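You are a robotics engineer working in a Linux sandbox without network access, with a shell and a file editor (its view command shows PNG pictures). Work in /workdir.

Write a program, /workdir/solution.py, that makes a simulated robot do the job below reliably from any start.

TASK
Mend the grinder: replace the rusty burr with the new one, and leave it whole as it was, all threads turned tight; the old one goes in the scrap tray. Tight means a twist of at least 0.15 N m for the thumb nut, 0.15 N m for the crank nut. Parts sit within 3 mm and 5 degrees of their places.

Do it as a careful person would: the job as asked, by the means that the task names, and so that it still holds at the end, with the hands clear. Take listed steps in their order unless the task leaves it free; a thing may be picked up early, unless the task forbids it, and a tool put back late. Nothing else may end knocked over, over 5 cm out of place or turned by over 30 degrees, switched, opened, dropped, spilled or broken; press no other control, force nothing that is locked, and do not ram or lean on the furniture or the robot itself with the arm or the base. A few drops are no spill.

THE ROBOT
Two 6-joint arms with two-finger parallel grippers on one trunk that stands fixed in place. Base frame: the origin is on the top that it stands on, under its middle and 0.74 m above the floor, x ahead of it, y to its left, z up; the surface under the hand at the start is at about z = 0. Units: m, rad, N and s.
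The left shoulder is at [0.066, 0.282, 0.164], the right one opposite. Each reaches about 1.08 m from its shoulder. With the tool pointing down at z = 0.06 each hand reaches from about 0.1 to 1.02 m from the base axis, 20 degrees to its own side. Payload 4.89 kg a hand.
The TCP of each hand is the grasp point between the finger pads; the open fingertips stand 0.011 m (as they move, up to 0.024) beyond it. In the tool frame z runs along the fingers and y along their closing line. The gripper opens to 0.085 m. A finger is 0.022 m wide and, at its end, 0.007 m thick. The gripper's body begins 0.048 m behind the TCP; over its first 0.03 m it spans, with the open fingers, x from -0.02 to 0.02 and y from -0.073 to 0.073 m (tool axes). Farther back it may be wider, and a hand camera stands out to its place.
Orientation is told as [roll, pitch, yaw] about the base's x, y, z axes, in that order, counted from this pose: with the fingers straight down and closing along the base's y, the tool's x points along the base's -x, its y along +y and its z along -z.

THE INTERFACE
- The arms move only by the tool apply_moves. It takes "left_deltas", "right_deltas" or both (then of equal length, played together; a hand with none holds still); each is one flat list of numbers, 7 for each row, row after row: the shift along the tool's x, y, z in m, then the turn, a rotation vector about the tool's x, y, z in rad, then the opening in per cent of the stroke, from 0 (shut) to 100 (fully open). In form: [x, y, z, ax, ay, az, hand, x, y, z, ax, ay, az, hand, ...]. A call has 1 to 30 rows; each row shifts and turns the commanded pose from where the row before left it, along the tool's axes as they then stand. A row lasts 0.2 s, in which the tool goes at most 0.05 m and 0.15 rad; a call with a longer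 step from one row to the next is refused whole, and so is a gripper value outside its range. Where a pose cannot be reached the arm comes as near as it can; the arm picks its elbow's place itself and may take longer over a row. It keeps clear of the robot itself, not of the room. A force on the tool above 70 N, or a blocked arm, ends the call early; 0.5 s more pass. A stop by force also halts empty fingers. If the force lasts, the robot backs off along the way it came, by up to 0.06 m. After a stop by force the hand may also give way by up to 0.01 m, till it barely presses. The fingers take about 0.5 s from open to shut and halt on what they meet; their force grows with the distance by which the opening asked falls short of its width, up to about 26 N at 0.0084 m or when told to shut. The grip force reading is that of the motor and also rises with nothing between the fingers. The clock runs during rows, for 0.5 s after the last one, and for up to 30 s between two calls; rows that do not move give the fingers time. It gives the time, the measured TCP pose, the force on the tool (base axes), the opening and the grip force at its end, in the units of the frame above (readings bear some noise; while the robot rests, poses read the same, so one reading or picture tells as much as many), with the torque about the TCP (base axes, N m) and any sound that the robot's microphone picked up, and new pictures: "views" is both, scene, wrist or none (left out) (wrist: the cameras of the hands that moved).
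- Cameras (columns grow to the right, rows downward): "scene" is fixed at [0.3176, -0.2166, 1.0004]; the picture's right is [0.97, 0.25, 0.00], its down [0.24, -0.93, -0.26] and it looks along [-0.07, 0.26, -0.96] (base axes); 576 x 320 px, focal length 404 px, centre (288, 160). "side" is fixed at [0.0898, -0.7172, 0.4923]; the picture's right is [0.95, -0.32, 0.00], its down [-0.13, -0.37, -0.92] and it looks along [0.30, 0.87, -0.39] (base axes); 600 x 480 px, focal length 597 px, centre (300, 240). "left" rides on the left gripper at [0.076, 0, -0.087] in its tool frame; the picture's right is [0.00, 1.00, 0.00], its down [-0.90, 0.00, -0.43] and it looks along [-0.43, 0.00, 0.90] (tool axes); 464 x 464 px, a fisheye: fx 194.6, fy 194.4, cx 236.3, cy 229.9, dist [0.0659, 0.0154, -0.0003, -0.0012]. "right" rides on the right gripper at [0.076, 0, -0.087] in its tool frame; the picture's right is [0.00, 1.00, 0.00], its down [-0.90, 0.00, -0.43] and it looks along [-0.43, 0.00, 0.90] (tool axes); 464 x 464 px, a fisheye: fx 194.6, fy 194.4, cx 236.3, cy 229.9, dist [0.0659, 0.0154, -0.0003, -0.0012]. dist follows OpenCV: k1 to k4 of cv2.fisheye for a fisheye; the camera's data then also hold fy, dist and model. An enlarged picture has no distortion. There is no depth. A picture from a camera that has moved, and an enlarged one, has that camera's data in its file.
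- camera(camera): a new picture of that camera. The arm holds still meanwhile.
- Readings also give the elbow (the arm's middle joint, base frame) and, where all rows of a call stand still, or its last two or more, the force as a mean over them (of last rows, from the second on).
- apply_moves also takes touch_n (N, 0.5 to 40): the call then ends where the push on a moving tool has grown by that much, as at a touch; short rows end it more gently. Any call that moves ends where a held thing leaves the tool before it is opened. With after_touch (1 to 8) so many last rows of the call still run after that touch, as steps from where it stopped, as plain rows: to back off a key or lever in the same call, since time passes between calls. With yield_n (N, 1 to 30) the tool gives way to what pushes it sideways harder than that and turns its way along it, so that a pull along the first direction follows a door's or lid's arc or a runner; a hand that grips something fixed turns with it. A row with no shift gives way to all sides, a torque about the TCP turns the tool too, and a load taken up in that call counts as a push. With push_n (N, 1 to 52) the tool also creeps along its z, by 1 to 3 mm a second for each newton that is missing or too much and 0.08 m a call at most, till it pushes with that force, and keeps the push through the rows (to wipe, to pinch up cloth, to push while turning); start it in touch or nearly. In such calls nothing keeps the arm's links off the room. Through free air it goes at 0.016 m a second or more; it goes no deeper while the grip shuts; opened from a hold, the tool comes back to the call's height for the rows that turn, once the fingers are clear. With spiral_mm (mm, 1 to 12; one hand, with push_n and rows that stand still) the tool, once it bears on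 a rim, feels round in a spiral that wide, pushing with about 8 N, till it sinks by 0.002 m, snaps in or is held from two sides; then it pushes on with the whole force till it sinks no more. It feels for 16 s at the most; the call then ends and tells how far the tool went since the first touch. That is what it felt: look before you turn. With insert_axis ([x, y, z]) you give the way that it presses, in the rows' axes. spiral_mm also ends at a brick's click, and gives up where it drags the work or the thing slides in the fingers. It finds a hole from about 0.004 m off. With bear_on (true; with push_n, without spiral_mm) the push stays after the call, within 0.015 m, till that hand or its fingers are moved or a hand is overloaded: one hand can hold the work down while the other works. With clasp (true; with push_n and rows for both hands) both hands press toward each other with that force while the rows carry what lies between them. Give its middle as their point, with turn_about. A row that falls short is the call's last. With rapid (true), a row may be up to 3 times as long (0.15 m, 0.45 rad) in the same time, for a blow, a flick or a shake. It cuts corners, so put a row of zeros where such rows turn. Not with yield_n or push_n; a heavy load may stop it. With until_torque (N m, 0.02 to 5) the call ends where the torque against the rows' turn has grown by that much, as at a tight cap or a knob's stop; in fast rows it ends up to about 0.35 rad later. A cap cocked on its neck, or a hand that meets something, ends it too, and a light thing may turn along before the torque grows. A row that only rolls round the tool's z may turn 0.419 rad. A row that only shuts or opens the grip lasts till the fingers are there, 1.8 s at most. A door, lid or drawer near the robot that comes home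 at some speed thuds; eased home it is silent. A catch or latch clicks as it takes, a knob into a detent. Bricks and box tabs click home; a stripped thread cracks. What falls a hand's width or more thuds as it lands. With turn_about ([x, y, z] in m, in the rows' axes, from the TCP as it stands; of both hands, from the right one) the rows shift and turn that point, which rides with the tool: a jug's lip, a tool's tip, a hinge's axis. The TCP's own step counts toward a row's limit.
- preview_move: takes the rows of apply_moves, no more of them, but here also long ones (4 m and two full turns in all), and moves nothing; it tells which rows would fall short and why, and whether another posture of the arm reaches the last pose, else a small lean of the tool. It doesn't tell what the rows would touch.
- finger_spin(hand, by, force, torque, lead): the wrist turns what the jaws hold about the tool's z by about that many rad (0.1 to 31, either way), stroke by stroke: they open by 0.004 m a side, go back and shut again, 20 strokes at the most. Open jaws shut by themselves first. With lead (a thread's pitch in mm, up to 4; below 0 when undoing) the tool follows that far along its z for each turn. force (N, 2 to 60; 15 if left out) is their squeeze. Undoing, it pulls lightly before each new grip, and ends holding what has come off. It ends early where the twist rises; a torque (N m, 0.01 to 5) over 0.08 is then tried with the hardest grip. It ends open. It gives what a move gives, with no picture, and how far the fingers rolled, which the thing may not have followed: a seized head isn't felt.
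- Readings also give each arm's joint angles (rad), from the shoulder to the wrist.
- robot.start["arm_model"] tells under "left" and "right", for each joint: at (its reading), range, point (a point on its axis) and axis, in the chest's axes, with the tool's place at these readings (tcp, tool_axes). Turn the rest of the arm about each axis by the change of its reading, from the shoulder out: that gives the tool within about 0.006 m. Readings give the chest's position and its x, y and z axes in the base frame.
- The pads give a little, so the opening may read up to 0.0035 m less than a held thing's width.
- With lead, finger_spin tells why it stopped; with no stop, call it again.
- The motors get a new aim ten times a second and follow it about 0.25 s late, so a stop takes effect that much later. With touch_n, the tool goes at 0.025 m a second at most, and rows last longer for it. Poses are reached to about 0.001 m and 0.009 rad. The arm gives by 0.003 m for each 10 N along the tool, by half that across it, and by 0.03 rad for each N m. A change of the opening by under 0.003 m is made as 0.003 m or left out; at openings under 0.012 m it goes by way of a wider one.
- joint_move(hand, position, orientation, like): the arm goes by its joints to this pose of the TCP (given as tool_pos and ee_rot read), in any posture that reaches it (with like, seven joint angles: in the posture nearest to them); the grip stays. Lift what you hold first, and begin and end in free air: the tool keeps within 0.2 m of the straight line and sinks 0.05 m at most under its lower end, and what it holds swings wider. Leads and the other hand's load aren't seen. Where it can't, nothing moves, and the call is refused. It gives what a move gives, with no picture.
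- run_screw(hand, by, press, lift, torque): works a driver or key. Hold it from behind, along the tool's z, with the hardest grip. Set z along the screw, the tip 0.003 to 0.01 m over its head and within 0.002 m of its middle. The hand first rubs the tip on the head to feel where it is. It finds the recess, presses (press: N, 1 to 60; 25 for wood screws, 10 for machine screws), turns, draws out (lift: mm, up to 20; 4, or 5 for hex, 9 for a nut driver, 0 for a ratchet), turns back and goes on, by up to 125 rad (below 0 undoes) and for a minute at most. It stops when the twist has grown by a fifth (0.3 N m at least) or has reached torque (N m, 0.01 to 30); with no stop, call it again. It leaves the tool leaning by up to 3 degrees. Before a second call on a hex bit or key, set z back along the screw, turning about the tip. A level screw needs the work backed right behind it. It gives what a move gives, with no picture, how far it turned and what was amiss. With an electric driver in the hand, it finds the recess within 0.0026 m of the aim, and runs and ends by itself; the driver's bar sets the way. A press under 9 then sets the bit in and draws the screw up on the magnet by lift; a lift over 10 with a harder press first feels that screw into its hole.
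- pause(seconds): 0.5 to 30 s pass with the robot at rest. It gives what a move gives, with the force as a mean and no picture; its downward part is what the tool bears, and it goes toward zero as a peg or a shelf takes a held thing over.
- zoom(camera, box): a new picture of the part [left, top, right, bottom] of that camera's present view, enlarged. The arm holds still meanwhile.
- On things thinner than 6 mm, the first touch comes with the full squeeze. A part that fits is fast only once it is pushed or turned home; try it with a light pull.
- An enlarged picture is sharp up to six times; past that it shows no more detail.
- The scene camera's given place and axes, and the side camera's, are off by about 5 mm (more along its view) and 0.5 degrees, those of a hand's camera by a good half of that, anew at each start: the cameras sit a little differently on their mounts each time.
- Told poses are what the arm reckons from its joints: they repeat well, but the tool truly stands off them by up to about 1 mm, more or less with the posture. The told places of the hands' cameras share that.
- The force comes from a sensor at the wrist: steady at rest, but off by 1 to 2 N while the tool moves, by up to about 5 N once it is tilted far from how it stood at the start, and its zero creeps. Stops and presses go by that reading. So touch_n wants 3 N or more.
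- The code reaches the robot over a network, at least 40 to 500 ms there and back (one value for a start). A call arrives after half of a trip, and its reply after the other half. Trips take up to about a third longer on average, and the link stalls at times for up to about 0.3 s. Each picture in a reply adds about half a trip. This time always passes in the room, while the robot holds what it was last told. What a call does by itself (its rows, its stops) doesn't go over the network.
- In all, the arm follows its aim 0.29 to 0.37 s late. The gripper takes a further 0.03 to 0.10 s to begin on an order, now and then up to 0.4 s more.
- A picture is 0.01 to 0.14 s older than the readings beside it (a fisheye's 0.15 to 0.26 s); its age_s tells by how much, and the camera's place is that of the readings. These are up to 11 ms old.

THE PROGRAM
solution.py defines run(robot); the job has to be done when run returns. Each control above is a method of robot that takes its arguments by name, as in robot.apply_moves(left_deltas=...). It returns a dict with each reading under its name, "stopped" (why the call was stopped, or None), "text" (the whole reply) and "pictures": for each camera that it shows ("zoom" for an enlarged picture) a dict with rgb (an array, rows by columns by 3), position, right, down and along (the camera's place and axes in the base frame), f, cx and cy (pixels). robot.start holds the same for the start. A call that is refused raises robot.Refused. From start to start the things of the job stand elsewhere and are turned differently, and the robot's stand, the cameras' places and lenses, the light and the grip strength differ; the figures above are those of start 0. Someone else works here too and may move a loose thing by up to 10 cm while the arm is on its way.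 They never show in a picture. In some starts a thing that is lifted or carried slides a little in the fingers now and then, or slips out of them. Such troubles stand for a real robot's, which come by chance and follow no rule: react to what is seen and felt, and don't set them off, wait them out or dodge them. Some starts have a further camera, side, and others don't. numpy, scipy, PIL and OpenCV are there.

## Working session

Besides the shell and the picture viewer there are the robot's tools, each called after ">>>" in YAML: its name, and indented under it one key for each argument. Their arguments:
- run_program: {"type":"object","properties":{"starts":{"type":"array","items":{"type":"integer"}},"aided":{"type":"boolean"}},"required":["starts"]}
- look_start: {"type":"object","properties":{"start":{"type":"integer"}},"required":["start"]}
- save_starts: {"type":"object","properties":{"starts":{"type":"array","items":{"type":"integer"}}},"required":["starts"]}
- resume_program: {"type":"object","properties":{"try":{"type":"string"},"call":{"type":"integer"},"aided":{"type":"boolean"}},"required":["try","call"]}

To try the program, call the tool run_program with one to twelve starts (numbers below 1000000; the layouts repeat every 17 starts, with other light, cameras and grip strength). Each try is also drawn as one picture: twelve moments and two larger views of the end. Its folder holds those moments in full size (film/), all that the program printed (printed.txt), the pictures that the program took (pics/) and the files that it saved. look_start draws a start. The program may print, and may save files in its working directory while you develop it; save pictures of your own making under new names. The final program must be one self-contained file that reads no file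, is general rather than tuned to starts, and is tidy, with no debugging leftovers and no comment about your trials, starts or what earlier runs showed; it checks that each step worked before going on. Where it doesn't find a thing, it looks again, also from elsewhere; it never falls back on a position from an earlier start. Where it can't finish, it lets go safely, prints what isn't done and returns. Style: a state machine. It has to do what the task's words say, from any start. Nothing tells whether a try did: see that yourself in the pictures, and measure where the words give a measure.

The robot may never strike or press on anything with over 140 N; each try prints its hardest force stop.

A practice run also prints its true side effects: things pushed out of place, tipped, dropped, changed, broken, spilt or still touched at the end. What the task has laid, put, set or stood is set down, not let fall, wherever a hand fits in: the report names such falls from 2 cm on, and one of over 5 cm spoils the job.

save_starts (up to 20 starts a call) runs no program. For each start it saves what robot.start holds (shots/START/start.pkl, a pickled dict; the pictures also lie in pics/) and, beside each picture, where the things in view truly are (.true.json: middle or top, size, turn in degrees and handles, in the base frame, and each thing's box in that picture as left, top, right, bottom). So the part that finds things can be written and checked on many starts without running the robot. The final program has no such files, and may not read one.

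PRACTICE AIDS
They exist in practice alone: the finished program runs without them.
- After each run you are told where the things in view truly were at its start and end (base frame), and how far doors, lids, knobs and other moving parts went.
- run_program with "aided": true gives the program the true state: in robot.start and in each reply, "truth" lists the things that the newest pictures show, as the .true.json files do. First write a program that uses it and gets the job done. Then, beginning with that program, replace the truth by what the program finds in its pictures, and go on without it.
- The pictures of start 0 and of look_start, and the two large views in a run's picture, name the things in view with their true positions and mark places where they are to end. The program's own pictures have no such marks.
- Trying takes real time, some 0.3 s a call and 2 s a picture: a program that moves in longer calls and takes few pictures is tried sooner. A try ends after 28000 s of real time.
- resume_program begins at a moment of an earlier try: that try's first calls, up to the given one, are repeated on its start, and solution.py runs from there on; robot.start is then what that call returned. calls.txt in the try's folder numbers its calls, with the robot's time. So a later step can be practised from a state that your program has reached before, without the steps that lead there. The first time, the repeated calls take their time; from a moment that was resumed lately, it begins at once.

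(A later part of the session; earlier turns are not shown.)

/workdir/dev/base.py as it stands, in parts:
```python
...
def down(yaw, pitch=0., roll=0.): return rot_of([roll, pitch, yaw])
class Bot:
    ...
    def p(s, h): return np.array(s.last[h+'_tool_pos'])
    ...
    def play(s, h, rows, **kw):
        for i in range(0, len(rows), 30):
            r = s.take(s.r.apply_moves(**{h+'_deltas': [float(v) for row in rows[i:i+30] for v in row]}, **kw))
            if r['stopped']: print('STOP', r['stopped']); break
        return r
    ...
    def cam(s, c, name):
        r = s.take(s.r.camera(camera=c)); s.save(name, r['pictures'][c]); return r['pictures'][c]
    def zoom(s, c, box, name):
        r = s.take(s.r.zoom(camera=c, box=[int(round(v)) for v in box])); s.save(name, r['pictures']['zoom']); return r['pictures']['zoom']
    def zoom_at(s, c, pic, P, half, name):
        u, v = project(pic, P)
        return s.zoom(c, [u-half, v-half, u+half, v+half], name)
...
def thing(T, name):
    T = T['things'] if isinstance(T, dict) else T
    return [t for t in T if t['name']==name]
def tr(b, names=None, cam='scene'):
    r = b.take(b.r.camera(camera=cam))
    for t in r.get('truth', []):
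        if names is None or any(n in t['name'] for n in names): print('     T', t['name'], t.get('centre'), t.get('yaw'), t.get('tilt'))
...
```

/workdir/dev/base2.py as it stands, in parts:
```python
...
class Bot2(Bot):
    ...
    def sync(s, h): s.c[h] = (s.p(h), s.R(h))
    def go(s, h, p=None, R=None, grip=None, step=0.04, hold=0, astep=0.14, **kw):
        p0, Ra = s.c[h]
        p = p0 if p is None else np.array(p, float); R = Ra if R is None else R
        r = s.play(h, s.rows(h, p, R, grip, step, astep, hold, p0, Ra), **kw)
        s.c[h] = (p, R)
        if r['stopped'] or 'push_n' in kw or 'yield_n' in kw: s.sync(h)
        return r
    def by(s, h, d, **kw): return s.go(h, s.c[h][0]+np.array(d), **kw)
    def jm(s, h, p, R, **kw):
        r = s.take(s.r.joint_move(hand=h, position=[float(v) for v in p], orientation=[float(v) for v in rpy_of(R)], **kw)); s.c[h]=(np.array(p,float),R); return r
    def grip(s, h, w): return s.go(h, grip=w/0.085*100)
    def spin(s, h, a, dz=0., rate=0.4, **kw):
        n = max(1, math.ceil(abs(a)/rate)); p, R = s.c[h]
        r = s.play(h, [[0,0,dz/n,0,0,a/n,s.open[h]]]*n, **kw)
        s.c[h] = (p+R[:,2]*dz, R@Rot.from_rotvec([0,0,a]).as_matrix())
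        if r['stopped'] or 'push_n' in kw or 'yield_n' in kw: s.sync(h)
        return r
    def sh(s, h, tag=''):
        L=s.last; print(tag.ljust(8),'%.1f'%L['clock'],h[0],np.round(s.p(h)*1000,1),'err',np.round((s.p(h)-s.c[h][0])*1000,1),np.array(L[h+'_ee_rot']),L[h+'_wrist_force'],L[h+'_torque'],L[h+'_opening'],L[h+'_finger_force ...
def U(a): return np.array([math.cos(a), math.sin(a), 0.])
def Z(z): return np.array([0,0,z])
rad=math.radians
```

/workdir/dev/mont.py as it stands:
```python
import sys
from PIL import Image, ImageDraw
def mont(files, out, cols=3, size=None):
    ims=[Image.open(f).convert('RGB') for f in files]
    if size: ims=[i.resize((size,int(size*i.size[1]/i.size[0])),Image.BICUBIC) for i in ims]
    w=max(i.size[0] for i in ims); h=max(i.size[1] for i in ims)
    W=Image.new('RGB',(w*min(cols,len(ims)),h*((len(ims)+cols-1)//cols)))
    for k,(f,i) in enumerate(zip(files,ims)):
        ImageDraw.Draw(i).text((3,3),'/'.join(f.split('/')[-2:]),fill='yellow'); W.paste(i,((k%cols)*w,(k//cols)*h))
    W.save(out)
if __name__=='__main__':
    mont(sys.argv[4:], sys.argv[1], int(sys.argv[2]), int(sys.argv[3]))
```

View /workdir/tmp/a.png

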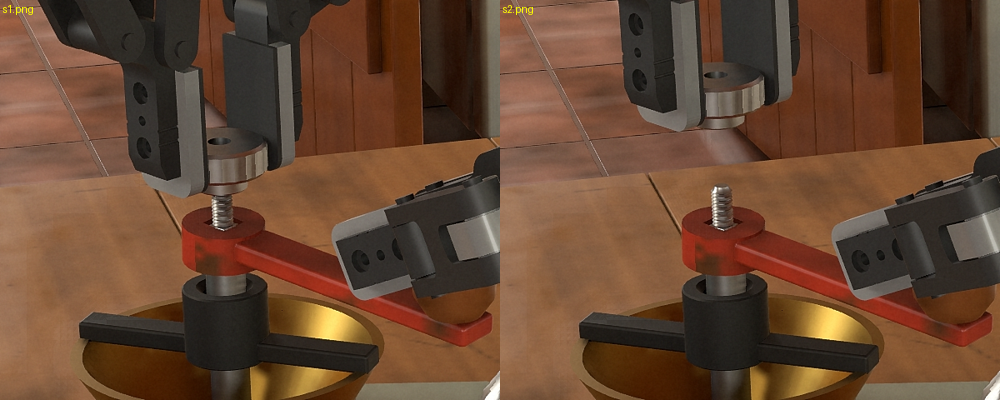

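```bash
cd /workdir; tail -2 runs/006_start0/calls.txt; cat > dev/e6.py <<'E'
def run(robot):
    t0=time.time()
    b = Bot2(robot); h='left'; g='right'; b.open[h]=0
    G = np.array([0.234,0.0915,0.]); psi=rad(-54)
    b.go(g,G+U(psi)*0.15+Z(0.245),grip=60); b.go(g,[0.40,-0.25,0.3])
    b.spin(h,2.086,rate=0.41)
    pic=b.cam(h,'hn'); b.zoom_at(h,pic,b.p(h)-Z(0.016),38,'hn_z')
    b.go(h,[0.40,0.22,0.27],down(0)); b.go(h,[0.40,0.22,0.036]); b.sh(h)
    b.by(h,Z(-0.02),step=0.002,touch_n=3); b.sh(h,'touch')
    b.grip(h,0.04); b.sh(h,'open'); b.by(h,Z(0.03)); b.sh(h,'up'); tr(b,['crank nut'],'left')
    b.go(h,[0.40,0.22,0.28]); 
    R=down(psi+math.pi)   # camera over the knob side
    b.jm(h,G-U(psi)*0.076+Z(0.25),R); pic=b.cam(h,'hub'); b.zoom_at(h,pic,G+Z(0.197),38,'hub_z')
    b.go(h,G+U(psi)*0.028+Z(0.25),grip=40); b.go(h,G+U(psi)*0.028+Z(0.207),step=0.015); b.sh(h)
    b.grip(h,0); b.sh(h,'crank'); b.zoom('side',[170,160,270,240],'s1')
    b.by(h,Z(0.035),step=0.005); b.sh(h,'lift'); b.zoom('side',[170,160,270,240],'s2');  pic=b.cam(h,'hc')
    b.go(h,[0.43,0.0,0.26]); b.go(h,[0.43,0.0,0.04]); b.by(h,Z(-0.025),step=0.002,touch_n=3); b.sh(h,'touch')
    b.grip(h,0.035); b.by(h,Z(0.03)); tr(b,['grinder crank'],'left'); b.go(h,[0.43,0.0,0.26])
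    bar=rad(-35); N=G+U(bar)*0.082
    b.jm(h,N+Z(0.26),down(bar+math.pi)); b.grip(h,0.034)
    b.go(h,N+Z(0.123),step=0.02,touch_n=5); b.sh(h,'thumb'); b.cam(h,'th')
    b.zoom('side',[170,160,330,320],'s3')
    for sg in (1,-1):
        R=b.c[h][1]; p=b.c[h][0]
        b.spin(h,sg*1.6,rate=0.1,touch_n=3,until_torque=0.1); b.sh(h,'probe'); b.zoom('side',[170,160,330,320],'s4_%d'%sg)
        b.go(h,p,R)
    print(time.time()-t0)
E
cat dev/base.py dev/base2.py dev/e6.py > solution.py
```

```text
74 115.8 s apply_moves
75 115.8 s zoom
```

>>> resume_program:
  try: "006_start0"
  call: 74
  aided: true

```text
start 0: the program ran to its end; ended at 177 s after 40 calls; force stops 0; side effects: none; picture: runs/007_start0/film.png
truly, at the start (base frame, m): grinder box middle [0.234, 0.092, 0.053], turned -80.0 degrees; grounds box middle [0.209, 0.087, 0.035], turned -80.0 degrees; grinder spindle middle [0.234, 0.091, 0.137], turned -125.0 degrees; burr middle [0.399, 0.339, 0.02], turned -50.0 degrees; grinder hopper middle [0.234, 0.092, 0.133], turned -35.0 degrees; grinder crank middle [0.209, 0.056, 0.207], turned -125.0 degrees; thumb nut middle [0.167, 0.139, 0.101], turned -80.0 degrees; thumb nut middle [0.301, 0.045, 0.101], turned -80.0 degrees; crank nut middle [0.233, 0.091, 0.205], turned -125.0 degrees; rusty burr middle [0.234, 0.091, 0.107], turned -125.0 degrees; grinder scrap top [0.352, -0.165, 0.004], turned -99.0 degrees; grinder leaflet middle [0.642, 0.128, 0.133], turned -86.0 degrees; spares board middle [0.322, 0.34, 0.013], turned -105.0 degrees; scrap tray middle [0.352, -0.165, 0.013], turned -99.0 degrees
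truly, at the end (base frame, m): grinder box middle [0.234, 0.094, 0.053], turned -80.0 degrees; grounds box middle [0.209, 0.09, 0.035], turned -79.0 degrees; grinder spindle middle [0.234, 0.094, 0.137], turned -53.0 degrees; burr middle [0.399, 0.339, 0.02], turned -50.0 degrees; grinder hopper middle [0.234, 0.094, 0.133], turned -35.0 degrees; grinder crank middle [0.44, -0.011, 0.02], turned -54.0 degrees; thumb nut middle [0.167, 0.141, 0.101], turned -80.0 degrees; thumb nut middle [0.302, 0.047, 0.101], turned -83.0 degrees; crank nut middle [0.4, 0.221, 0.007], turned -24.0 degrees; rusty burr middle [0.234, 0.094, 0.107], turned -53.0 degrees; grinder scrap top [0.352, -0.165, 0.004], turned -99.0 degrees; scrap tray middle [0.352, -0.165, 0.013], turned -99.0 degrees; spares board middle [0.322, 0.34, 0.013], turned -105.0 degrees; grinder leaflet middle [0.642, 0.128, 0.133], turned -86.0 degrees
       125.0 l [400.3 220.2  37.2] err [0.3 0.2 1.2] [ 0.002 -0.003 -0.002] [0.4, -0.4, -0.2] [0.04, 0.05, 0.02] 0.0269 26.4 q6 0.183 
STOP stopped in row 7 (left hand): the force on the tool changed by as much as was asked; the commanded pose now lies on the row's line, as far along as the tool got
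touch    126.9 l [400.9 219.7  27.9] err [0. 0. 0.] [ 0.    -0.003 -0.002] [0.3, 0.4, 0.9] [-0.07, 0.02, 0.03] 0.0269 25.8 q6 0.185 stopped in row 7 (left hand): the force on the tool changed by as much as was asked; the commanded pose now lies on the row's line, as far along as the tool got
open     128.1 l [400.8 219.7  27.8] err [-0.1  0.  -0.1] [ 0.    -0.003 -0.002] [0.1, 0.4, 0.2] [-0.07, 0.03, 0.03] 0.0401 0.1 q6 0.185 
up       129.0 l [400.4 220.   58.2] err [-0.5  0.3  0.3] [ 0.    -0.003 -0.002] [0.4, 0.1, -0.2] [-0.03, 0.06, -0.01] 0.0401 0.0 q6 0.183 
     T crank nut [0.4, 0.221, 0.007] -24.0 0
         138.1 l [250.7  68.7 207. ] err [ 0.2 -0.1  0. ] [-0.004 -0.002  2.197] [0.2, 0.2, 0.5] [-0.05, 0.03, 0.03] 0.0336 0.1 q6 2.932 
crank    139.2 l [250.5  68.5 207.1] err [ 0.  -0.3  0.1] [-0.002  0.     2.199] [-1.0, -0.3, 0.6] [-0.1, 0.03, 0.07] 0.0139 25.5 q6 2.932 
lift     141.8 l [250.4  68.9 242.5] err [-0.1  0.1  0.5] [-0.003 -0.002  2.197] [0.1, -0.4, -1.4] [0.08, 0.02, 0.0] 0.0139 25.7 q6 2.932 
STOP stopped in row 10 (left hand): the force on the tool changed by as much as was asked; the commanded pose now lies on the row's line, as far along as the tool got
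touch    148.8 l [430.1  -0.   24.8] err [0. 0. 0.] [-0.003 -0.002  2.197] [0.5, 0.1, 1.3] [-0.03, 0.06, 0.03] 0.0139 26.2 q6 2.806 stopped in row 10 (left hand): the force on the tool changed by as much as was asked; the commanded pose now lies on the row's line, as far along as the tool got
     T grinder crank [0.44, -0.011, 0.02] -54.0 3
thumb    167.6 l [301.1  44.2 123. ] err [-0.1 -0.3  0. ] [-0.005  0.     2.532] [0.4, 0.0, 0.1] [-0.01, 0.04, 0.03] 0.0348 0.0 q6 -3.051 
probe    169.0 l [300.1  44.2 122.9] err [-1.1 -0.3 -0.1] [-0.005  0.     2.524] [0.1, -0.1, 0.2] [-0.02, 0.01, 0.04] 0.0348 0.1 q6 -3.058 
STOP stopped in row 2 (left hand): the torque grew by the amount asked; the commanded pose is now the measured one
probe    174.0 l [306.6  43.9 130.8] err [0. 0. 0.] [-0.042 -0.026 -2.154] [3.8, -3.7, -3.0] [0.13, 0.04, 0.16] 0.0329 0.0 q6 -1.484 stopped in row 2 (left hand): the torque grew by the amount asked; the commanded pose is now the measured one
79.09148788452148
```

```bash
cd /workdir; d=$(ls -d runs/* | tail -1); cd $d; python3 ../../dev/mont.py ../../tmp/a.png 3 500 hn_z.png hub_z.png hc.png s1.png s2.png th.png s3.png s4_1.png s4_-1.png
```

```text
(no output)
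```

View /workdir/tmp/a.png

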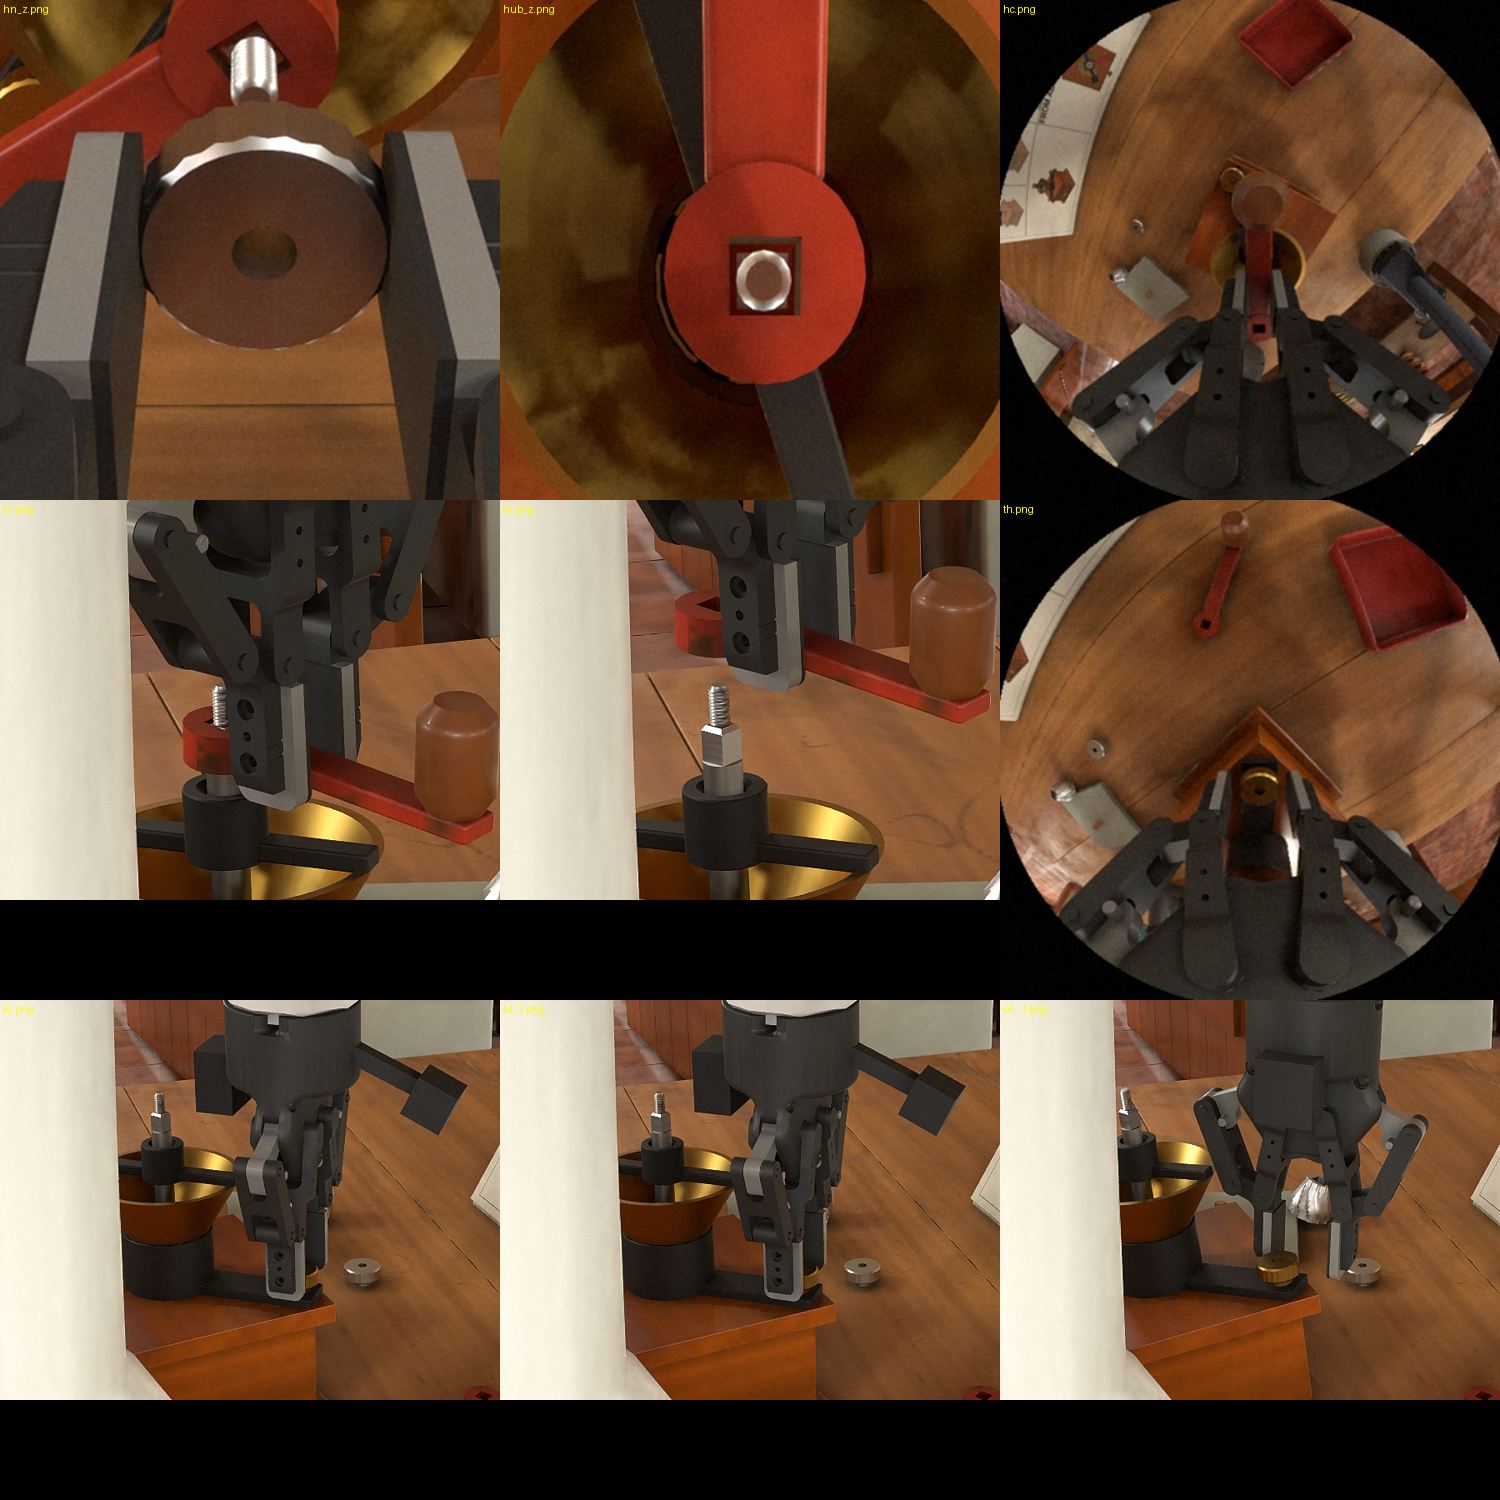

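```bash
cd /workdir; sed -n '98,108p' runs/007_start0/calls.txt; grep -n joint_move runs/007_start0/calls.txt; cat > dev/e7.py <<'E'
def undo(b,h,N,yaw,park):
    b.jm(h,N+Z(0.26),down(yaw)); b.grip(h,0.033)
    b.go(h,N+Z(0.1235),step=0.02); b.sh(h,'thumb')
    half=0.66
    if h=='right':
        for sg in (1,-1):
            R=b.c[h][1]; p=b.c[h][0]
            b.spin(h,sg*0.55,rate=0.2)
            for k in range(8):
                b.spin(h,sg*0.06); b.sh(h,'probe')
                if np.hypot(*b.last[h+'_wrist_force'][:2])>1.5: break
            b.go(h,p,R)
    b.spin(h,half); o=0.033/0.085*100
    b.grip(h,0)
    for k in range(3): b.spin(h,-0.06); b.sh(h,'brk')
    b.spin(h,-2*half+0.18); b.grip(h,0.033); b.spin(h,2*half)
    dz=-2*half/6.283*0.001/4
    st=[[0]*6+[0]]+[[0,0,dz,0,0,-half/2,0]]*4+[[0]*6+[o]]+[[0,0,0,0,0,half/2,o]]*4
    n=1
    for i in range(12):
        b.play(h,st*3 if i<5 else st*2); n+=3 if i<5 else 2; b.sync(h)
        if i>=5:
            b.grip(h,0); b.spin(h,-2*half,dz*4); n+=1; b.by(h,Z(0.002),hold=2); b.sh(h,'pull %.1f'%(n*2*half/6.283))
            if b.last[h+'_wrist_force'][2]>-1.5: break
            b.by(h,Z(-0.002)); b.grip(h,0.033); b.spin(h,2*half)
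    b.spin(h,half); b.by(h,Z(0.015),step=0.005); b.sh(h,'up'); 
    pic=b.cam(h,'tn'+h); b.zoom_at(h,pic,b.p(h)-Z(0.016),38,'tn_z'+h)
    b.go(h,N+Z(0.26)); b.go(h,park+Z(0.26)); b.go(h,park+Z(0.036)); b.by(h,Z(-0.02),step=0.002,touch_n=3); b.sh(h,'touch')
    b.grip(h,0.04); b.by(h,Z(0.03)); b.go(h,park+Z(0.28))
def run(robot):
    t0=time.time()
    b = Bot2(robot); h='left'; g='right'
    G = np.array([0.234,0.0915,0.]); bar=rad(-35)
    b.jm(h,[0.35,0.35,0.3],down(0))
    undo(b,g,G+U(bar)*0.082,bar+math.pi,np.array([0.37,-0.04,0])); b.jm(g,[0.40,-0.25,0.3],down(0)); print(time.time()-t0)
    undo(b,h,G-U(bar)*0.082,bar,np.array([0.33,0.22,0])); print(time.time()-t0)
    tr(b,['thumb','grinder box'],'side')
E
cat dev/base.py dev/base2.py dev/e7.py > solution.py
```

```text
98 146.2 s apply_moves
99 148.8 s apply_moves
100 150.0 s apply_moves
101 150.9 s apply_moves
102 151.0 s camera
103 152.9 s apply_moves
104 160.4 s joint_move
105 161.3 s apply_moves
106 167.6 s apply_moves
107 167.6 s camera
108 167.8 s zoom
1:1 4.3 s joint_move
2:2 6.0 s joint_move
87:87 134.9 s joint_move
104:104 160.4 s joint_move
```

>>> resume_program:
  try: "007_start0"
  call: 103
  aided: true

```text
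start 0: the program ran to its end; ended at 484 s after 149 calls; force stops 0; side effects: none; picture: runs/008_start0/film.png
truly, at the start (base frame, m): grinder box middle [0.234, 0.092, 0.053], turned -80.0 degrees; grounds box middle [0.209, 0.087, 0.035], turned -80.0 degrees; grinder spindle middle [0.234, 0.091, 0.137], turned -125.0 degrees; burr middle [0.399, 0.339, 0.02], turned -50.0 degrees; grinder hopper middle [0.234, 0.092, 0.133], turned -35.0 degrees; grinder crank middle [0.209, 0.056, 0.207], turned -125.0 degrees; thumb nut middle [0.167, 0.139, 0.101], turned -80.0 degrees; thumb nut middle [0.301, 0.045, 0.101], turned -80.0 degrees; crank nut middle [0.233, 0.091, 0.205], turned -125.0 degrees; rusty burr middle [0.234, 0.091, 0.107], turned -125.0 degrees; grinder scrap top [0.352, -0.165, 0.004], turned -99.0 degrees; grinder leaflet middle [0.642, 0.128, 0.133], turned -86.0 degrees; spares board middle [0.322, 0.34, 0.013], turned -105.0 degrees; scrap tray middle [0.352, -0.165, 0.013], turned -99.0 degrees
truly, at the end (base frame, m): grinder box middle [0.232, 0.089, 0.053], turned -80.0 degrees; grounds box middle [0.207, 0.085, 0.035], turned -80.0 degrees; grinder spindle middle [0.232, 0.089, 0.137], turned -54.0 degrees; burr middle [0.399, 0.339, 0.02], turned -50.0 degrees; grinder hopper middle [0.232, 0.089, 0.133], turned -35.0 degrees; grinder crank middle [0.439, -0.011, 0.02], turned -50.0 degrees; thumb nut middle [0.166, 0.136, 0.107], turned -35.0 degrees; thumb nut middle [0.299, 0.041, 0.107], turned -15.0 degrees; crank nut middle [0.4, 0.221, 0.007], turned -24.0 degrees; rusty burr middle [0.232, 0.089, 0.107], turned -54.0 degrees; grinder scrap top [0.352, -0.165, 0.004], turned -99.0 degrees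; spares board middle [0.322, 0.34, 0.013], turned -105.0 degrees; scrap tray middle [0.352, -0.165, 0.013], turned -99.0 degrees; grinder leaflet middle [0.642, 0.128, 0.133], turned -86.0 degrees
0.5, -0.3, 0.1] [0.05, 0.08, 0.02] 0.0 20.9 q6 -1.918 stopped in row 9 (right hand): the force on the tool changed by as much as was asked; the commanded pose now lies on the row's line, as far along as the tool got
268.48651242256165
thumb    334.7 l [166.7 138.8 123.7] err [-0.1  0.3  0.2] [ 0.003  0.002 -0.607] [0.2, -0.4, 0.5] [0.04, 0.03, 0.04] 0.0319 0.1 q6 0.141 
brk      337.9 l [166.2 138.8 123.3] err [-0.6  0.3 -0.2] [ 0.     0.    -1.215] [-0.2, 0.0, 0.3] [-0.03, -0.06, -0.01] 0.0247 26.3 q6 -0.466 
brk      338.8 l [166.2 138.7 123.4] err [-0.6  0.2 -0.1] [ 0.     0.    -1.152] [-4.0, -0.9, 0.4] [-0.07, -0.01, -0.02] 0.0247 25.8 q6 -0.403 
brk      339.8 l [166.1 138.7 123.5] err [-0.7  0.2  0. ] [-0.002  0.    -1.094] [-4.1, -1.1, 0.6] [-0.05, -0.02, -0.01] 0.0247 26.2 q6 -0.347 
pull 4.0 397.8 l [167.1 138.1 131. ] err [ 0.1  0.  -1.9] [0.    0.    0.049] [0.2, -0.5, -6.8] [-0.06, -0.09, 0.02] 0.024 26.0 q6 0.796 
pull 4.6 411.6 l [167.  138.3 131.7] err [ 0.1 -0.  -1.9] [-0.002  0.002  0.047] [0.8, -1.0, -6.4] [0.03, 0.01, 0.01] 0.0245 25.9 q6 0.792 
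pull 5.3 425.2 l [166.8 138.4 132.8] err [-0.1  0.2 -1.7] [-0.004  0.     0.045] [0.8, -0.4, -6.8] [-0.07, 0.02, 0.01] 0.0247 26.1 q6 0.791 
pull 5.9 438.7 l [166.8 138.2 133.8] err [ 0.1 -0.  -1.9] [0.    0.    0.049] [0.4, -0.3, -3.6] [-0.04, -0.02, 0.04] 0.0245 25.9 q6 0.798 
pull 6.5 454.4 l [166.9 138.6 134.9] err [-0.   0.2 -1.8] [-0.002 -0.002  0.051] [0.1, -0.2, -3.7] [-0.1, -0.06, 0.01] 0.0247 25.7 q6 0.798 
STOP stopped in row 4 (left hand): the held thing left the tool; the commanded pose is now the measured one
pull 7.1 470.4 l [167.1 138.5 140.1] err [-0.1  0.2  0. ] [0.    0.002 0.049] [-0.4, 0.3, -0.4] [-0.06, -0.07, 0.0] 0.0 20.9 q6 0.794 
up       473.1 l [166.8 138.5 155.2] err [-0.4  0.2  0.1] [ 0.     0.    -0.614] [-0.6, 0.2, -1.0] [-0.05, -0.08, 0.0] 0.0 20.8 q6 0.133 
STOP stopped in row 4 (left hand): the force on the tool changed by as much as was asked; the commanded pose now lies on the row's line, as far along as the tool got
touch    479.8 l [330.2 219.7  34.7] err [0. 0. 0.] [-0.003  0.    -0.615] [0.5, 1.2, 0.6] [-0.09, 0.0, 0.0] 0.0 21.1 q6 -0.389 stopped in row 4 (left hand): the force on the tool changed by as much as was asked; the commanded pose now lies on the row's line, as far along as the tool got
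517.5343286991119
     T grinder box [0.232, 0.089, 0.053] -80.0 0
     T thumb nut [0.166, 0.136, 0.107] -35.0 0
     T thumb nut [0.299, 0.041, 0.107] -15.0 0
```

```bash
cd /workdir; d=$(ls -d runs/* | tail -1); cd $d; grep -v STOP printed.txt | cut -c1-150 | head -40
```

```text
thumb    161.8 r [301.3  44.6 123.6] err [0.1 0.1 0.1] [0.    0.002 2.529] [0.3, 0.2, -0.1] [-0.01, 0.05, 0.0] 0.0331 0.0 q6 -1.695 
probe    164.1 r [301.3  44.6 123.4] err [ 0.1  0.1 -0.1] [0.    0.002 1.922] [0.2, 0.5, 0.0] [-0.08, 0.04, 0.02] 0.0331 0.1 q6 -1.087 
probe    165.0 r [301.3  44.6 123.3] err [ 0.1  0.1 -0.2] [0.    0.002 1.862] [0.0, 0.4, -0.5] [-0.05, 0.01, 0.01] 0.0331 0.1 q6 -1.03 
probe    166.0 r [301.3  44.5 123.2] err [ 0.1  0.  -0.3] [0.    0.002 1.799] [0.3, 0.5, -0.3] [-0.08, 0.04, 0.01] 0.0331 0.2 q6 -0.967 
probe    167.0 r [301.3  44.5 123.2] err [ 0.1  0.  -0.3] [0.    0.002 1.742] [0.2, 0.2, -0.6] [-0.01, 0.04, 0.01] 0.0331 0.0 q6 -0.908 
probe    167.9 r [301.3  42.6 123.1] err [ 0.1 -1.9 -0.4] [ 0.    -0.004  1.693] [0.1, -6.2, 0.1] [0.15, 0.03, 0.36] 0.0336 0.3 q6 -0.864 
probe    172.3 r [301.   44.5 123. ] err [-0.2  0.  -0.5] [ 0.002  0.    -3.14 ] [0.3, 0.0, -0.5] [0.01, 0.04, 0.0] 0.0331 0.0 q6 -2.309 
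probe    173.2 r [300.9  44.7 123.8] err [-0.3  0.2  0.3] [ 0.002  0.    -3.084] [-0.1, 0.3, -0.7] [-0.05, -0.01, 0.0] 0.0331 0.1 q6 -2.365 
probe    174.2 r [300.9  44.7 123.8] err [-0.3  0.2  0.3] [ 0.002  0.    -3.025] [0.3, 0.6, -0.7] [-0.08, 0.04, -0.01] 0.0331 0.0 q6 -2.424 
probe    175.1 r [301.2  44.8 123.8] err [0.  0.3 0.3] [ 0.002  0.    -2.96 ] [1.2, 0.2, -0.3] [-0.01, 0.05, -0.06] 0.0331 0.1 q6 -2.489 
probe    176.1 r [302.9  45.4 123.7] err [1.7 0.9 0.2] [ 0.004 -0.005 -2.917] [6.1, 2.0, -1.1] [-0.09, 0.19, -0.35] 0.0331 0.0 q6 -2.536 
brk      181.4 r [301.1  44.4 123.5] err [-0.1 -0.1  0. ] [0.002 0.    1.928] [0.5, 0.5, -0.5] [-0.02, 0.03, -0.07] 0.0247 26.2 q6 -1.096 
brk      182.4 r [301.1  44.4 123.5] err [-0.1 -0.1  0. ] [0.002 0.    1.988] [0.8, 0.8, -0.4] [-0.04, 0.03, -0.03] 0.0247 26.0 q6 -1.155 
brk      183.3 r [301.1  44.4 123.5] err [-0.1 -0.1  0. ] [0.002 0.    2.051] [0.3, 0.5, -0.6] [-0.05, 0.06, -0.02] 0.0247 25.4 q6 -1.218 
pull 4.0 241.9 r [300.5  43.3 130.5] err [-1.1 -1.1 -2. ] [ 0.004 -0.004 -3.089] [-1.3, -3.3, -4.5] [-0.14, 0.12, -0.02] 0.0245 26.0 q6 -2.361 
pull 4.6 255.9 r [300.7  43.2 131.6] err [-0.5 -1.1 -1.8] [ 0.005 -0.003 -3.085] [-1.0, -3.1, -4.5] [-0.07, 0.13, -0.03] 0.024 25.9 q6 -2.365 
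pull 5.3 269.9 r [300.5  43.4 132.6] err [-0.6 -1.2 -1.9] [ 0.001 -0.005 -3.091] [-0.3, -3.0, -3.4] [-0.02, 0.15, -0.02] 0.0247 26.0 q6 -2.361 
pull 5.9 283.9 r [300.6  43.4 134.2] err [-0.7 -1.4 -1.9] [ 0.    -0.005 -3.088] [-0.6, -3.1, -4.7] [-0.02, 0.08, 0.0] 0.0247 25.8 q6 -2.365 
pull 6.5 298.0 r [300.2  43.2 135. ] err [-0.7 -1.4 -2. ] [ 0.003 -0.002 -3.087] [-1.2, -3.0, -4.4] [-0.1, 0.14, -0.02] 0.0247 25.9 q6 -2.363 
pull 7.1 312.4 r [300.8  44.  138.3] err [0. 0. 0.] [ 0.     0.    -3.095] [0.0, 0.4, 0.1] [-0.03, 0.04, 0.02] 0.0 20.8 q6 -2.354 stopped in row 3 (ri
up       314.8 r [300.6  43.9 153.5] err [-0.2 -0.1  0.2] [0.    0.    2.529] [0.3, 0.0, -0.2] [0.01, 0.05, 0.0] 0.0 20.5 q6 -1.696 
touch    322.2 r [369.7 -40.   24.1] err [0. 0. 0.] [0.    0.    2.529] [0.5, -0.3, 0.1] [0.05, 0.08, 0.02] 0.0 20.9 q6 -1.918 stopped in row 9 (right
268.48651242256165
thumb    334.7 l [166.7 138.8 123.7] err [-0.1  0.3  0.2] [ 0.003  0.002 -0.607] [0.2, -0.4, 0.5] [0.04, 0.03, 0.04] 0.0319 0.1 q6 0.141 
brk      337.9 l [166.2 138.8 123.3] err [-0.6  0.3 -0.2] [ 0.     0.    -1.215] [-0.2, 0.0, 0.3] [-0.03, -0.06, -0.01] 0.0247 26.3 q6 -0.466 
brk      338.8 l [166.2 138.7 123.4] err [-0.6  0.2 -0.1] [ 0.     0.    -1.152] [-4.0, -0.9, 0.4] [-0.07, -0.01, -0.02] 0.0247 25.8 q6 -0.403 
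brk      339.8 l [166.1 138.7 123.5] err [-0.7  0.2  0. ] [-0.002  0.    -1.094] [-4.1, -1.1, 0.6] [-0.05, -0.02, -0.01] 0.0247 26.2 q6 -0.347 
pull 4.0 397.8 l [167.1 138.1 131. ] err [ 0.1  0.  -1.9] [0.    0.    0.049] [0.2, -0.5, -6.8] [-0.06, -0.09, 0.02] 0.024 26.0 q6 0.796 
pull 4.6 411.6 l [167.  138.3 131.7] err [ 0.1 -0.  -1.9] [-0.002  0.002  0.047] [0.8, -1.0, -6.4] [0.03, 0.01, 0.01] 0.0245 25.9 q6 0.792 
pull 5.3 425.2 l [166.8 138.4 132.8] err [-0.1  0.2 -1.7] [-0.004  0.     0.045] [0.8, -0.4, -6.8] [-0.07, 0.02, 0.01] 0.0247 26.1 q6 0.791 
pull 5.9 438.7 l [166.8 138.2 133.8] err [ 0.1 -0.  -1.9] [0.    0.    0.049] [0.4, -0.3, -3.6] [-0.04, -0.02, 0.04] 0.0245 25.9 q6 0.798 
pull 6.5 454.4 l [166.9 138.6 134.9] err [-0.   0.2 -1.8] [-0.002 -0.002  0.051] [0.1, -0.2, -3.7] [-0.1, -0.06, 0.01] 0.0247 25.7 q6 0.798 
pull 7.1 470.4 l [167.1 138.5 140.1] err [-0.1  0.2  0. ] [0.    0.002 0.049] [-0.4, 0.3, -0.4] [-0.06, -0.07, 0.0] 0.0 20.9 q6 0.794 
up       473.1 l [166.8 138.5 155.2] err [-0.4  0.2  0.1] [ 0.     0.    -0.614] [-0.6, 0.2, -1.0] [-0.05, -0.08, 0.0] 0.0 20.8 q6 0.133 
touch    479.8 l [330.2 219.7  34.7] err [0. 0. 0.] [-0.003  0.    -0.615] [0.5, 1.2, 0.6] [-0.09, 0.0, 0.0] 0.0 21.1 q6 -0.389 stopped in row 4 (left
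517.5343286991119
     T grinder box [0.232, 0.089, 0.053] -80.0 0
     T thumb nut [0.166, 0.136, 0.107] -35.0 0
     T thumb nut [0.299, 0.041, 0.107] -15.0 0
```

```bash
cd /workdir
cat > dev/e8.py <<'E'
def run(robot):
    t0=time.time()
    b = Bot2(robot); h='left'; g='right'
    T=b.truth
    G=np.array(thing(T,'crank nut')[0]['centre'])*[1,1,0]
    b.jm(g,[0.38,-0.20,0.36],down(0)); b.jm(h,[0.36,0.24,0.36],down(0))
    for s in (h,g):
        pic=b.cam(s,'sv_'+s); b.zoom(s,[106,50,366,310],'svz_'+s)
    B=np.array(thing(b.last['truth']+T,'burr')[0]['centre'])
    b.go(g,[0.38,-0.30,0.36])
    b.go(h,G+[0.076,0,0.28]); pic=b.cam(h,'top'); b.zoom_at(h,pic,G+Z(0.15),90,'top_z')
    k=0
    for yaw,dz,dx in ((1.0,0.25,0),(-0.6,0.25,0),(-2.2,0.25,0),(-2.2,0.25,0.06),(-0.6,0.31,0.0),(1.0,0.25,0.06)):
        b.go(h,G+U(yaw)*dx+Z(dz),down(yaw),astep=0.14) if dx or dz>0.26 or k in(0,5) else b.spin(h,1.6)
        P=b.p(h); R=b.R(h)
        c=dict(pic); c['position']=P+R@[0.076,0,-0.087]; c['right']=R@[0,1,0]; c['down']=R@[-0.9028,0,-0.43]; c['along']=R@[-0.43,0,0.9028]
        b.zoom_at(h,c,G+Z(0.2115),39,'cal%d'%k); k+=1
    b.go(h,B*[1,1,0]+[0.05,0,0.28],down(0))
    k=0
    for yaw,dx in ((0,0.076),(0,0.0),(-1.6,0.03)):
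        b.go(h,B*[1,1,0]+U(yaw)*dx+Z(0.09),down(yaw))
        P=b.p(h); R=b.R(h)
        c=dict(pic); c['position']=P+R@[0.076,0,-0.087]; c['right']=R@[0,1,0]; c['down']=R@[-0.9028,0,-0.43]; c['along']=R@[-0.43,0,0.9028]
        b.zoom_at(h,c,B,39,'burr%d'%k); k+=1
    b.cam(h,'burr_w'); pickle.dump(T+b.last['truth'],open('truth.pkl','wb'))
    print(time.time()-t0, time.ctime(t0))
E
cat dev/base.py dev/base2.py dev/e8.py > solution.py
```

```text
(no output)
```

>>> run_program:
  starts: [2,5,7,9]
  aided: true

```text
start 2: the program ran to its end; ended at 32 s after 30 calls; force stops 0; side effects: none; picture: runs/009_start2/film.png
truly, at the start (base frame, m): grinder box middle [0.39, 0.055, 0.053], turned -143.0 degrees; grounds box middle [0.375, 0.075, 0.035], turned -143.0 degrees; grinder spindle middle [0.389, 0.055, 0.137], turned 172.0 degrees; burr middle [0.287, 0.335, 0.022], turned 2.0 degrees; grinder hopper middle [0.39, 0.055, 0.133], turned -98.0 degrees; grinder crank middle [0.347, 0.061, 0.207], turned 172.0 degrees; thumb nut middle [0.401, 0.137, 0.101], turned -143.0 degrees; thumb nut middle [0.379, -0.026, 0.101], turned -143.0 degrees; crank nut middle [0.389, 0.056, 0.205], turned 172.0 degrees; rusty burr middle [0.39, 0.055, 0.107], turned 172.0 degrees; grinder scrap top [0.372, -0.158, 0.004], turned -89.0 degrees; grinder leaflet middle [0.636, 0.08, 0.133], turned -87.0 degrees; spares board middle [0.363, 0.333, 0.013], turned -70.0 degrees
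truly, at the end (base frame, m): grinder box middle [0.39, 0.055, 0.053], turned -143.0 degrees; grounds box middle [0.375, 0.075, 0.035], turned -143.0 degrees; grinder spindle middle [0.389, 0.055, 0.137], turned 172.0 degrees; burr middle [0.287, 0.335, 0.022], turned 2.0 degrees; grinder hopper middle [0.39, 0.055, 0.133], turned -98.0 degrees; grinder crank middle [0.347, 0.061, 0.207], turned 172.0 degrees; thumb nut middle [0.401, 0.137, 0.101], turned -143.0 degrees; thumb nut middle [0.379, -0.026, 0.101], turned -143.0 degrees; crank nut middle [0.389, 0.056, 0.205], turned 172.0 degrees; grinder scrap top [0.372, -0.158, 0.004], turned -89.0 degrees; spares board middle [0.363, 0.333, 0.013], turned -70.0 degrees; scrap tray middle [0.372, -0.158, 0.013], turned -89.0 degrees; grinder leaflet middle [0.636, 0.08, 0.133], turned -87.0 degrees
truly, parts that move: brown mailer right outer wall turns from 90 (shut) to 0 (open) degrees: 0 at the start, 0 to 0 on the way, 0 at the end
31.151007413864136 Sat Jan  2 04:49:10 2027

start 5: the program ran to its end; ended at 32 s after 30 calls; force stops 0; side effects: none; picture: runs/009_start5/film.png
truly, at the start (base frame, m): grinder box middle [0.384, 0.148, 0.053], turned -51.0 degrees; grounds box middle [0.364, 0.133, 0.035], turned -51.0 degrees; grinder spindle middle [0.384, 0.148, 0.137], turned -96.0 degrees; burr middle [0.371, 0.411, 0.025], turned -9.0 degrees; grinder hopper middle [0.384, 0.148, 0.133], turned -6.0 degrees; grinder crank middle [0.379, 0.105, 0.207], turned -96.0 degrees; thumb nut middle [0.302, 0.157, 0.101], turned -51.0 degrees; thumb nut middle [0.465, 0.139, 0.101], turned -51.0 degrees; crank nut middle [0.384, 0.147, 0.205], turned -96.0 degrees; rusty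 burr middle [0.384, 0.148, 0.107], turned -96.0 degrees; grinder scrap top [0.322, -0.121, 0.004], turned -82.0 degrees
truly, at the end (base frame, m): grinder box middle [0.384, 0.148, 0.053], turned -51.0 degrees; grounds box middle [0.364, 0.133, 0.035], turned -51.0 degrees; grinder spindle middle [0.384, 0.148, 0.137], turned -96.0 degrees; burr middle [0.371, 0.411, 0.025], turned -9.0 degrees; grinder hopper middle [0.384, 0.148, 0.133], turned -6.0 degrees; grinder crank middle [0.379, 0.105, 0.207], turned -96.0 degrees; thumb nut middle [0.302, 0.157, 0.101], turned -51.0 degrees; thumb nut middle [0.465, 0.139, 0.101], turned -51.0 degrees; crank nut middle [0.384, 0.147, 0.205], turned -96.0 degrees; rusty burr middle [0.384, 0.148, 0.107], turned -96.0 degrees; grinder scrap top [0.322, -0.121, 0.004], turned -82.0 degrees; spares board middle [0.318, 0.355, 0.013], turned -89.0 degrees; scrap tray middle [0.322, -0.121, 0.013], turned -82.0 degrees; grinder leaflet middle [0.689, 0.059, 0.133], turned -78.0 degrees
30.805169820785522 Sat Jan  2 04:49:10 2027

start 7: the program ran to its end; ended at 39 s after 30 calls; force stops 0; side effects: none; picture: runs/009_start7/film.png
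truly, at the start (base frame, m): grinder box middle [0.302, 0.062, 0.053], turned -73.0 degrees; grounds box middle [0.279, 0.055, 0.035], turned -73.0 degrees; grinder spindle middle [0.302, 0.062, 0.137], turned -118.0 degrees; burr middle [0.36, 0.276, 0.025], turned -43.0 degrees; grinder hopper middle [0.302, 0.062, 0.133], turned -28.0 degrees; grinder crank middle [0.282, 0.024, 0.207], turned -118.0 degrees; thumb nut middle [0.23, 0.1, 0.101], turned -73.0 degrees; thumb nut middle [0.375, 0.024, 0.101], turned -73.0 degrees; crank nut middle [0.302, 0.062, 0.205], turned -118.0 degrees; rusty burr middle [0.302, 0.062, 0.107], turned -118.0 degrees; grinder scrap top [0.394, -0.224, 0.004], turned -70.0 degrees; grinder leaflet middle [0.664, -0.014, 0.133], turned -77.0 degrees; scrap tray middle [0.394, -0.224, 0.013], turned -70.0 degrees
truly, at the end (base frame, m): grinder box middle [0.302, 0.062, 0.053], turned -73.0 degrees; grounds box middle [0.279, 0.055, 0.035], turned -73.0 degrees; grinder spindle middle [0.302, 0.062, 0.137], turned -118.0 degrees; burr middle [0.36, 0.276, 0.025], turned -43.0 degrees; grinder hopper middle [0.302, 0.062, 0.133], turned -28.0 degrees; grinder crank middle [0.282, 0.024, 0.207], turned -118.0 degrees; thumb nut middle [0.23, 0.1, 0.101], turned -73.0 degrees; thumb nut middle [0.375, 0.024, 0.101], turned -73.0 degrees; crank nut middle [0.302, 0.062, 0.205], turned -118.0 degrees; rusty burr middle [0.302, 0.062, 0.107], turned -118.0 degrees; grinder scrap top [0.394, -0.224, 0.004], turned -70.0 degrees; spares board middle [0.324, 0.284, 0.013], turned -116.0 degrees; scrap tray middle [0.394, -0.224, 0.013], turned -70.0 degrees; grinder leaflet middle [0.664, -0.014, 0.133], turned -77.0 degrees
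truly, parts that move: brown mailer right outer wall turns from 90 (shut) to 0 (open) degrees: 0 at the start, 0 to 0 on the way, 0 at the end; brown mailer left inner wall turns from 90 (shut) to 0 (open) degrees: 0 at the start, 0 to 0 on the way, 0 at the end
35.35546135902405 Sat Jan  2 04:49:10 2027

start 9: the program ran to its end; ended at 38 s after 30 calls; force stops 0; side effects: none; picture: runs/009_start9/film.png
truly, at the start (base frame, m): grinder box middle [0.158, 0.127, 0.053], turned -67.0 degrees; grounds box middle [0.135, 0.117, 0.035], turned -67.0 degrees; grinder spindle middle [0.158, 0.127, 0.137], turned -112.0 degrees; burr middle [0.22, 0.387, 0.025], turned -164.0 degrees; grinder hopper middle [0.158, 0.127, 0.133], turned -22.0 degrees; grinder crank middle [0.142, 0.087, 0.207], turned -112.0 degrees; thumb nut middle [0.082, 0.158, 0.101], turned -67.0 degrees; thumb nut middle [0.234, 0.096, 0.101], turned -67.0 degrees; crank nut middle [0.157, 0.126, 0.205], turned -112.0 degrees; rusty burr middle [0.158, 0.127, 0.107], turned -112.0 degrees; grinder scrap top [0.304, -0.077, 0.004], turned -100.0 degrees; grinder leaflet middle [0.579, 0.155, 0.133], turned -85.0 degrees
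truly, at the end (base frame, m): grinder box middle [0.158, 0.127, 0.053], turned -67.0 degrees; grounds box middle [0.135, 0.117, 0.035], turned -67.0 degrees; grinder spindle middle [0.158, 0.127, 0.137], turned -112.0 degrees; burr middle [0.22, 0.387, 0.025], turned -164.0 degrees; grinder hopper middle [0.158, 0.127, 0.133], turned -22.0 degrees; grinder crank middle [0.142, 0.087, 0.207], turned -112.0 degrees; thumb nut middle [0.082, 0.158, 0.101], turned -67.0 degrees; thumb nut middle [0.234, 0.096, 0.101], turned -67.0 degrees; crank nut middle [0.157, 0.126, 0.205], turned -112.0 degrees; rusty burr middle [0.158, 0.127, 0.107], turned -112.0 degrees; grinder scrap top [0.304, -0.077, 0.004], turned -100.0 degrees; spares board middle [0.243, 0.336, 0.013], turned -77.0 degrees; grinder leaflet middle [0.579, 0.155, 0.133], turned -85.0 degrees; scrap tray middle [0.304, -0.077, 0.013], turned -100.0 degrees
36.12262153625488 Sat Jan  2 04:49:10 2027
```

```bash
cd /workdir; ls runs; python3 dev/mont.py tmp/a.png 5 380 $(for d in $(ls -d runs/* | tail -4); do echo $d/sv_left.png $d/cal1.png $d/cal3.png $d/burr0.png $d/burr1.png; done)
```

```text
002_start0
003_start0
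004_start0
005_start0
006_start0
007_start0
008_start0
009_start2
009_start5
009_start7
009_start9
```

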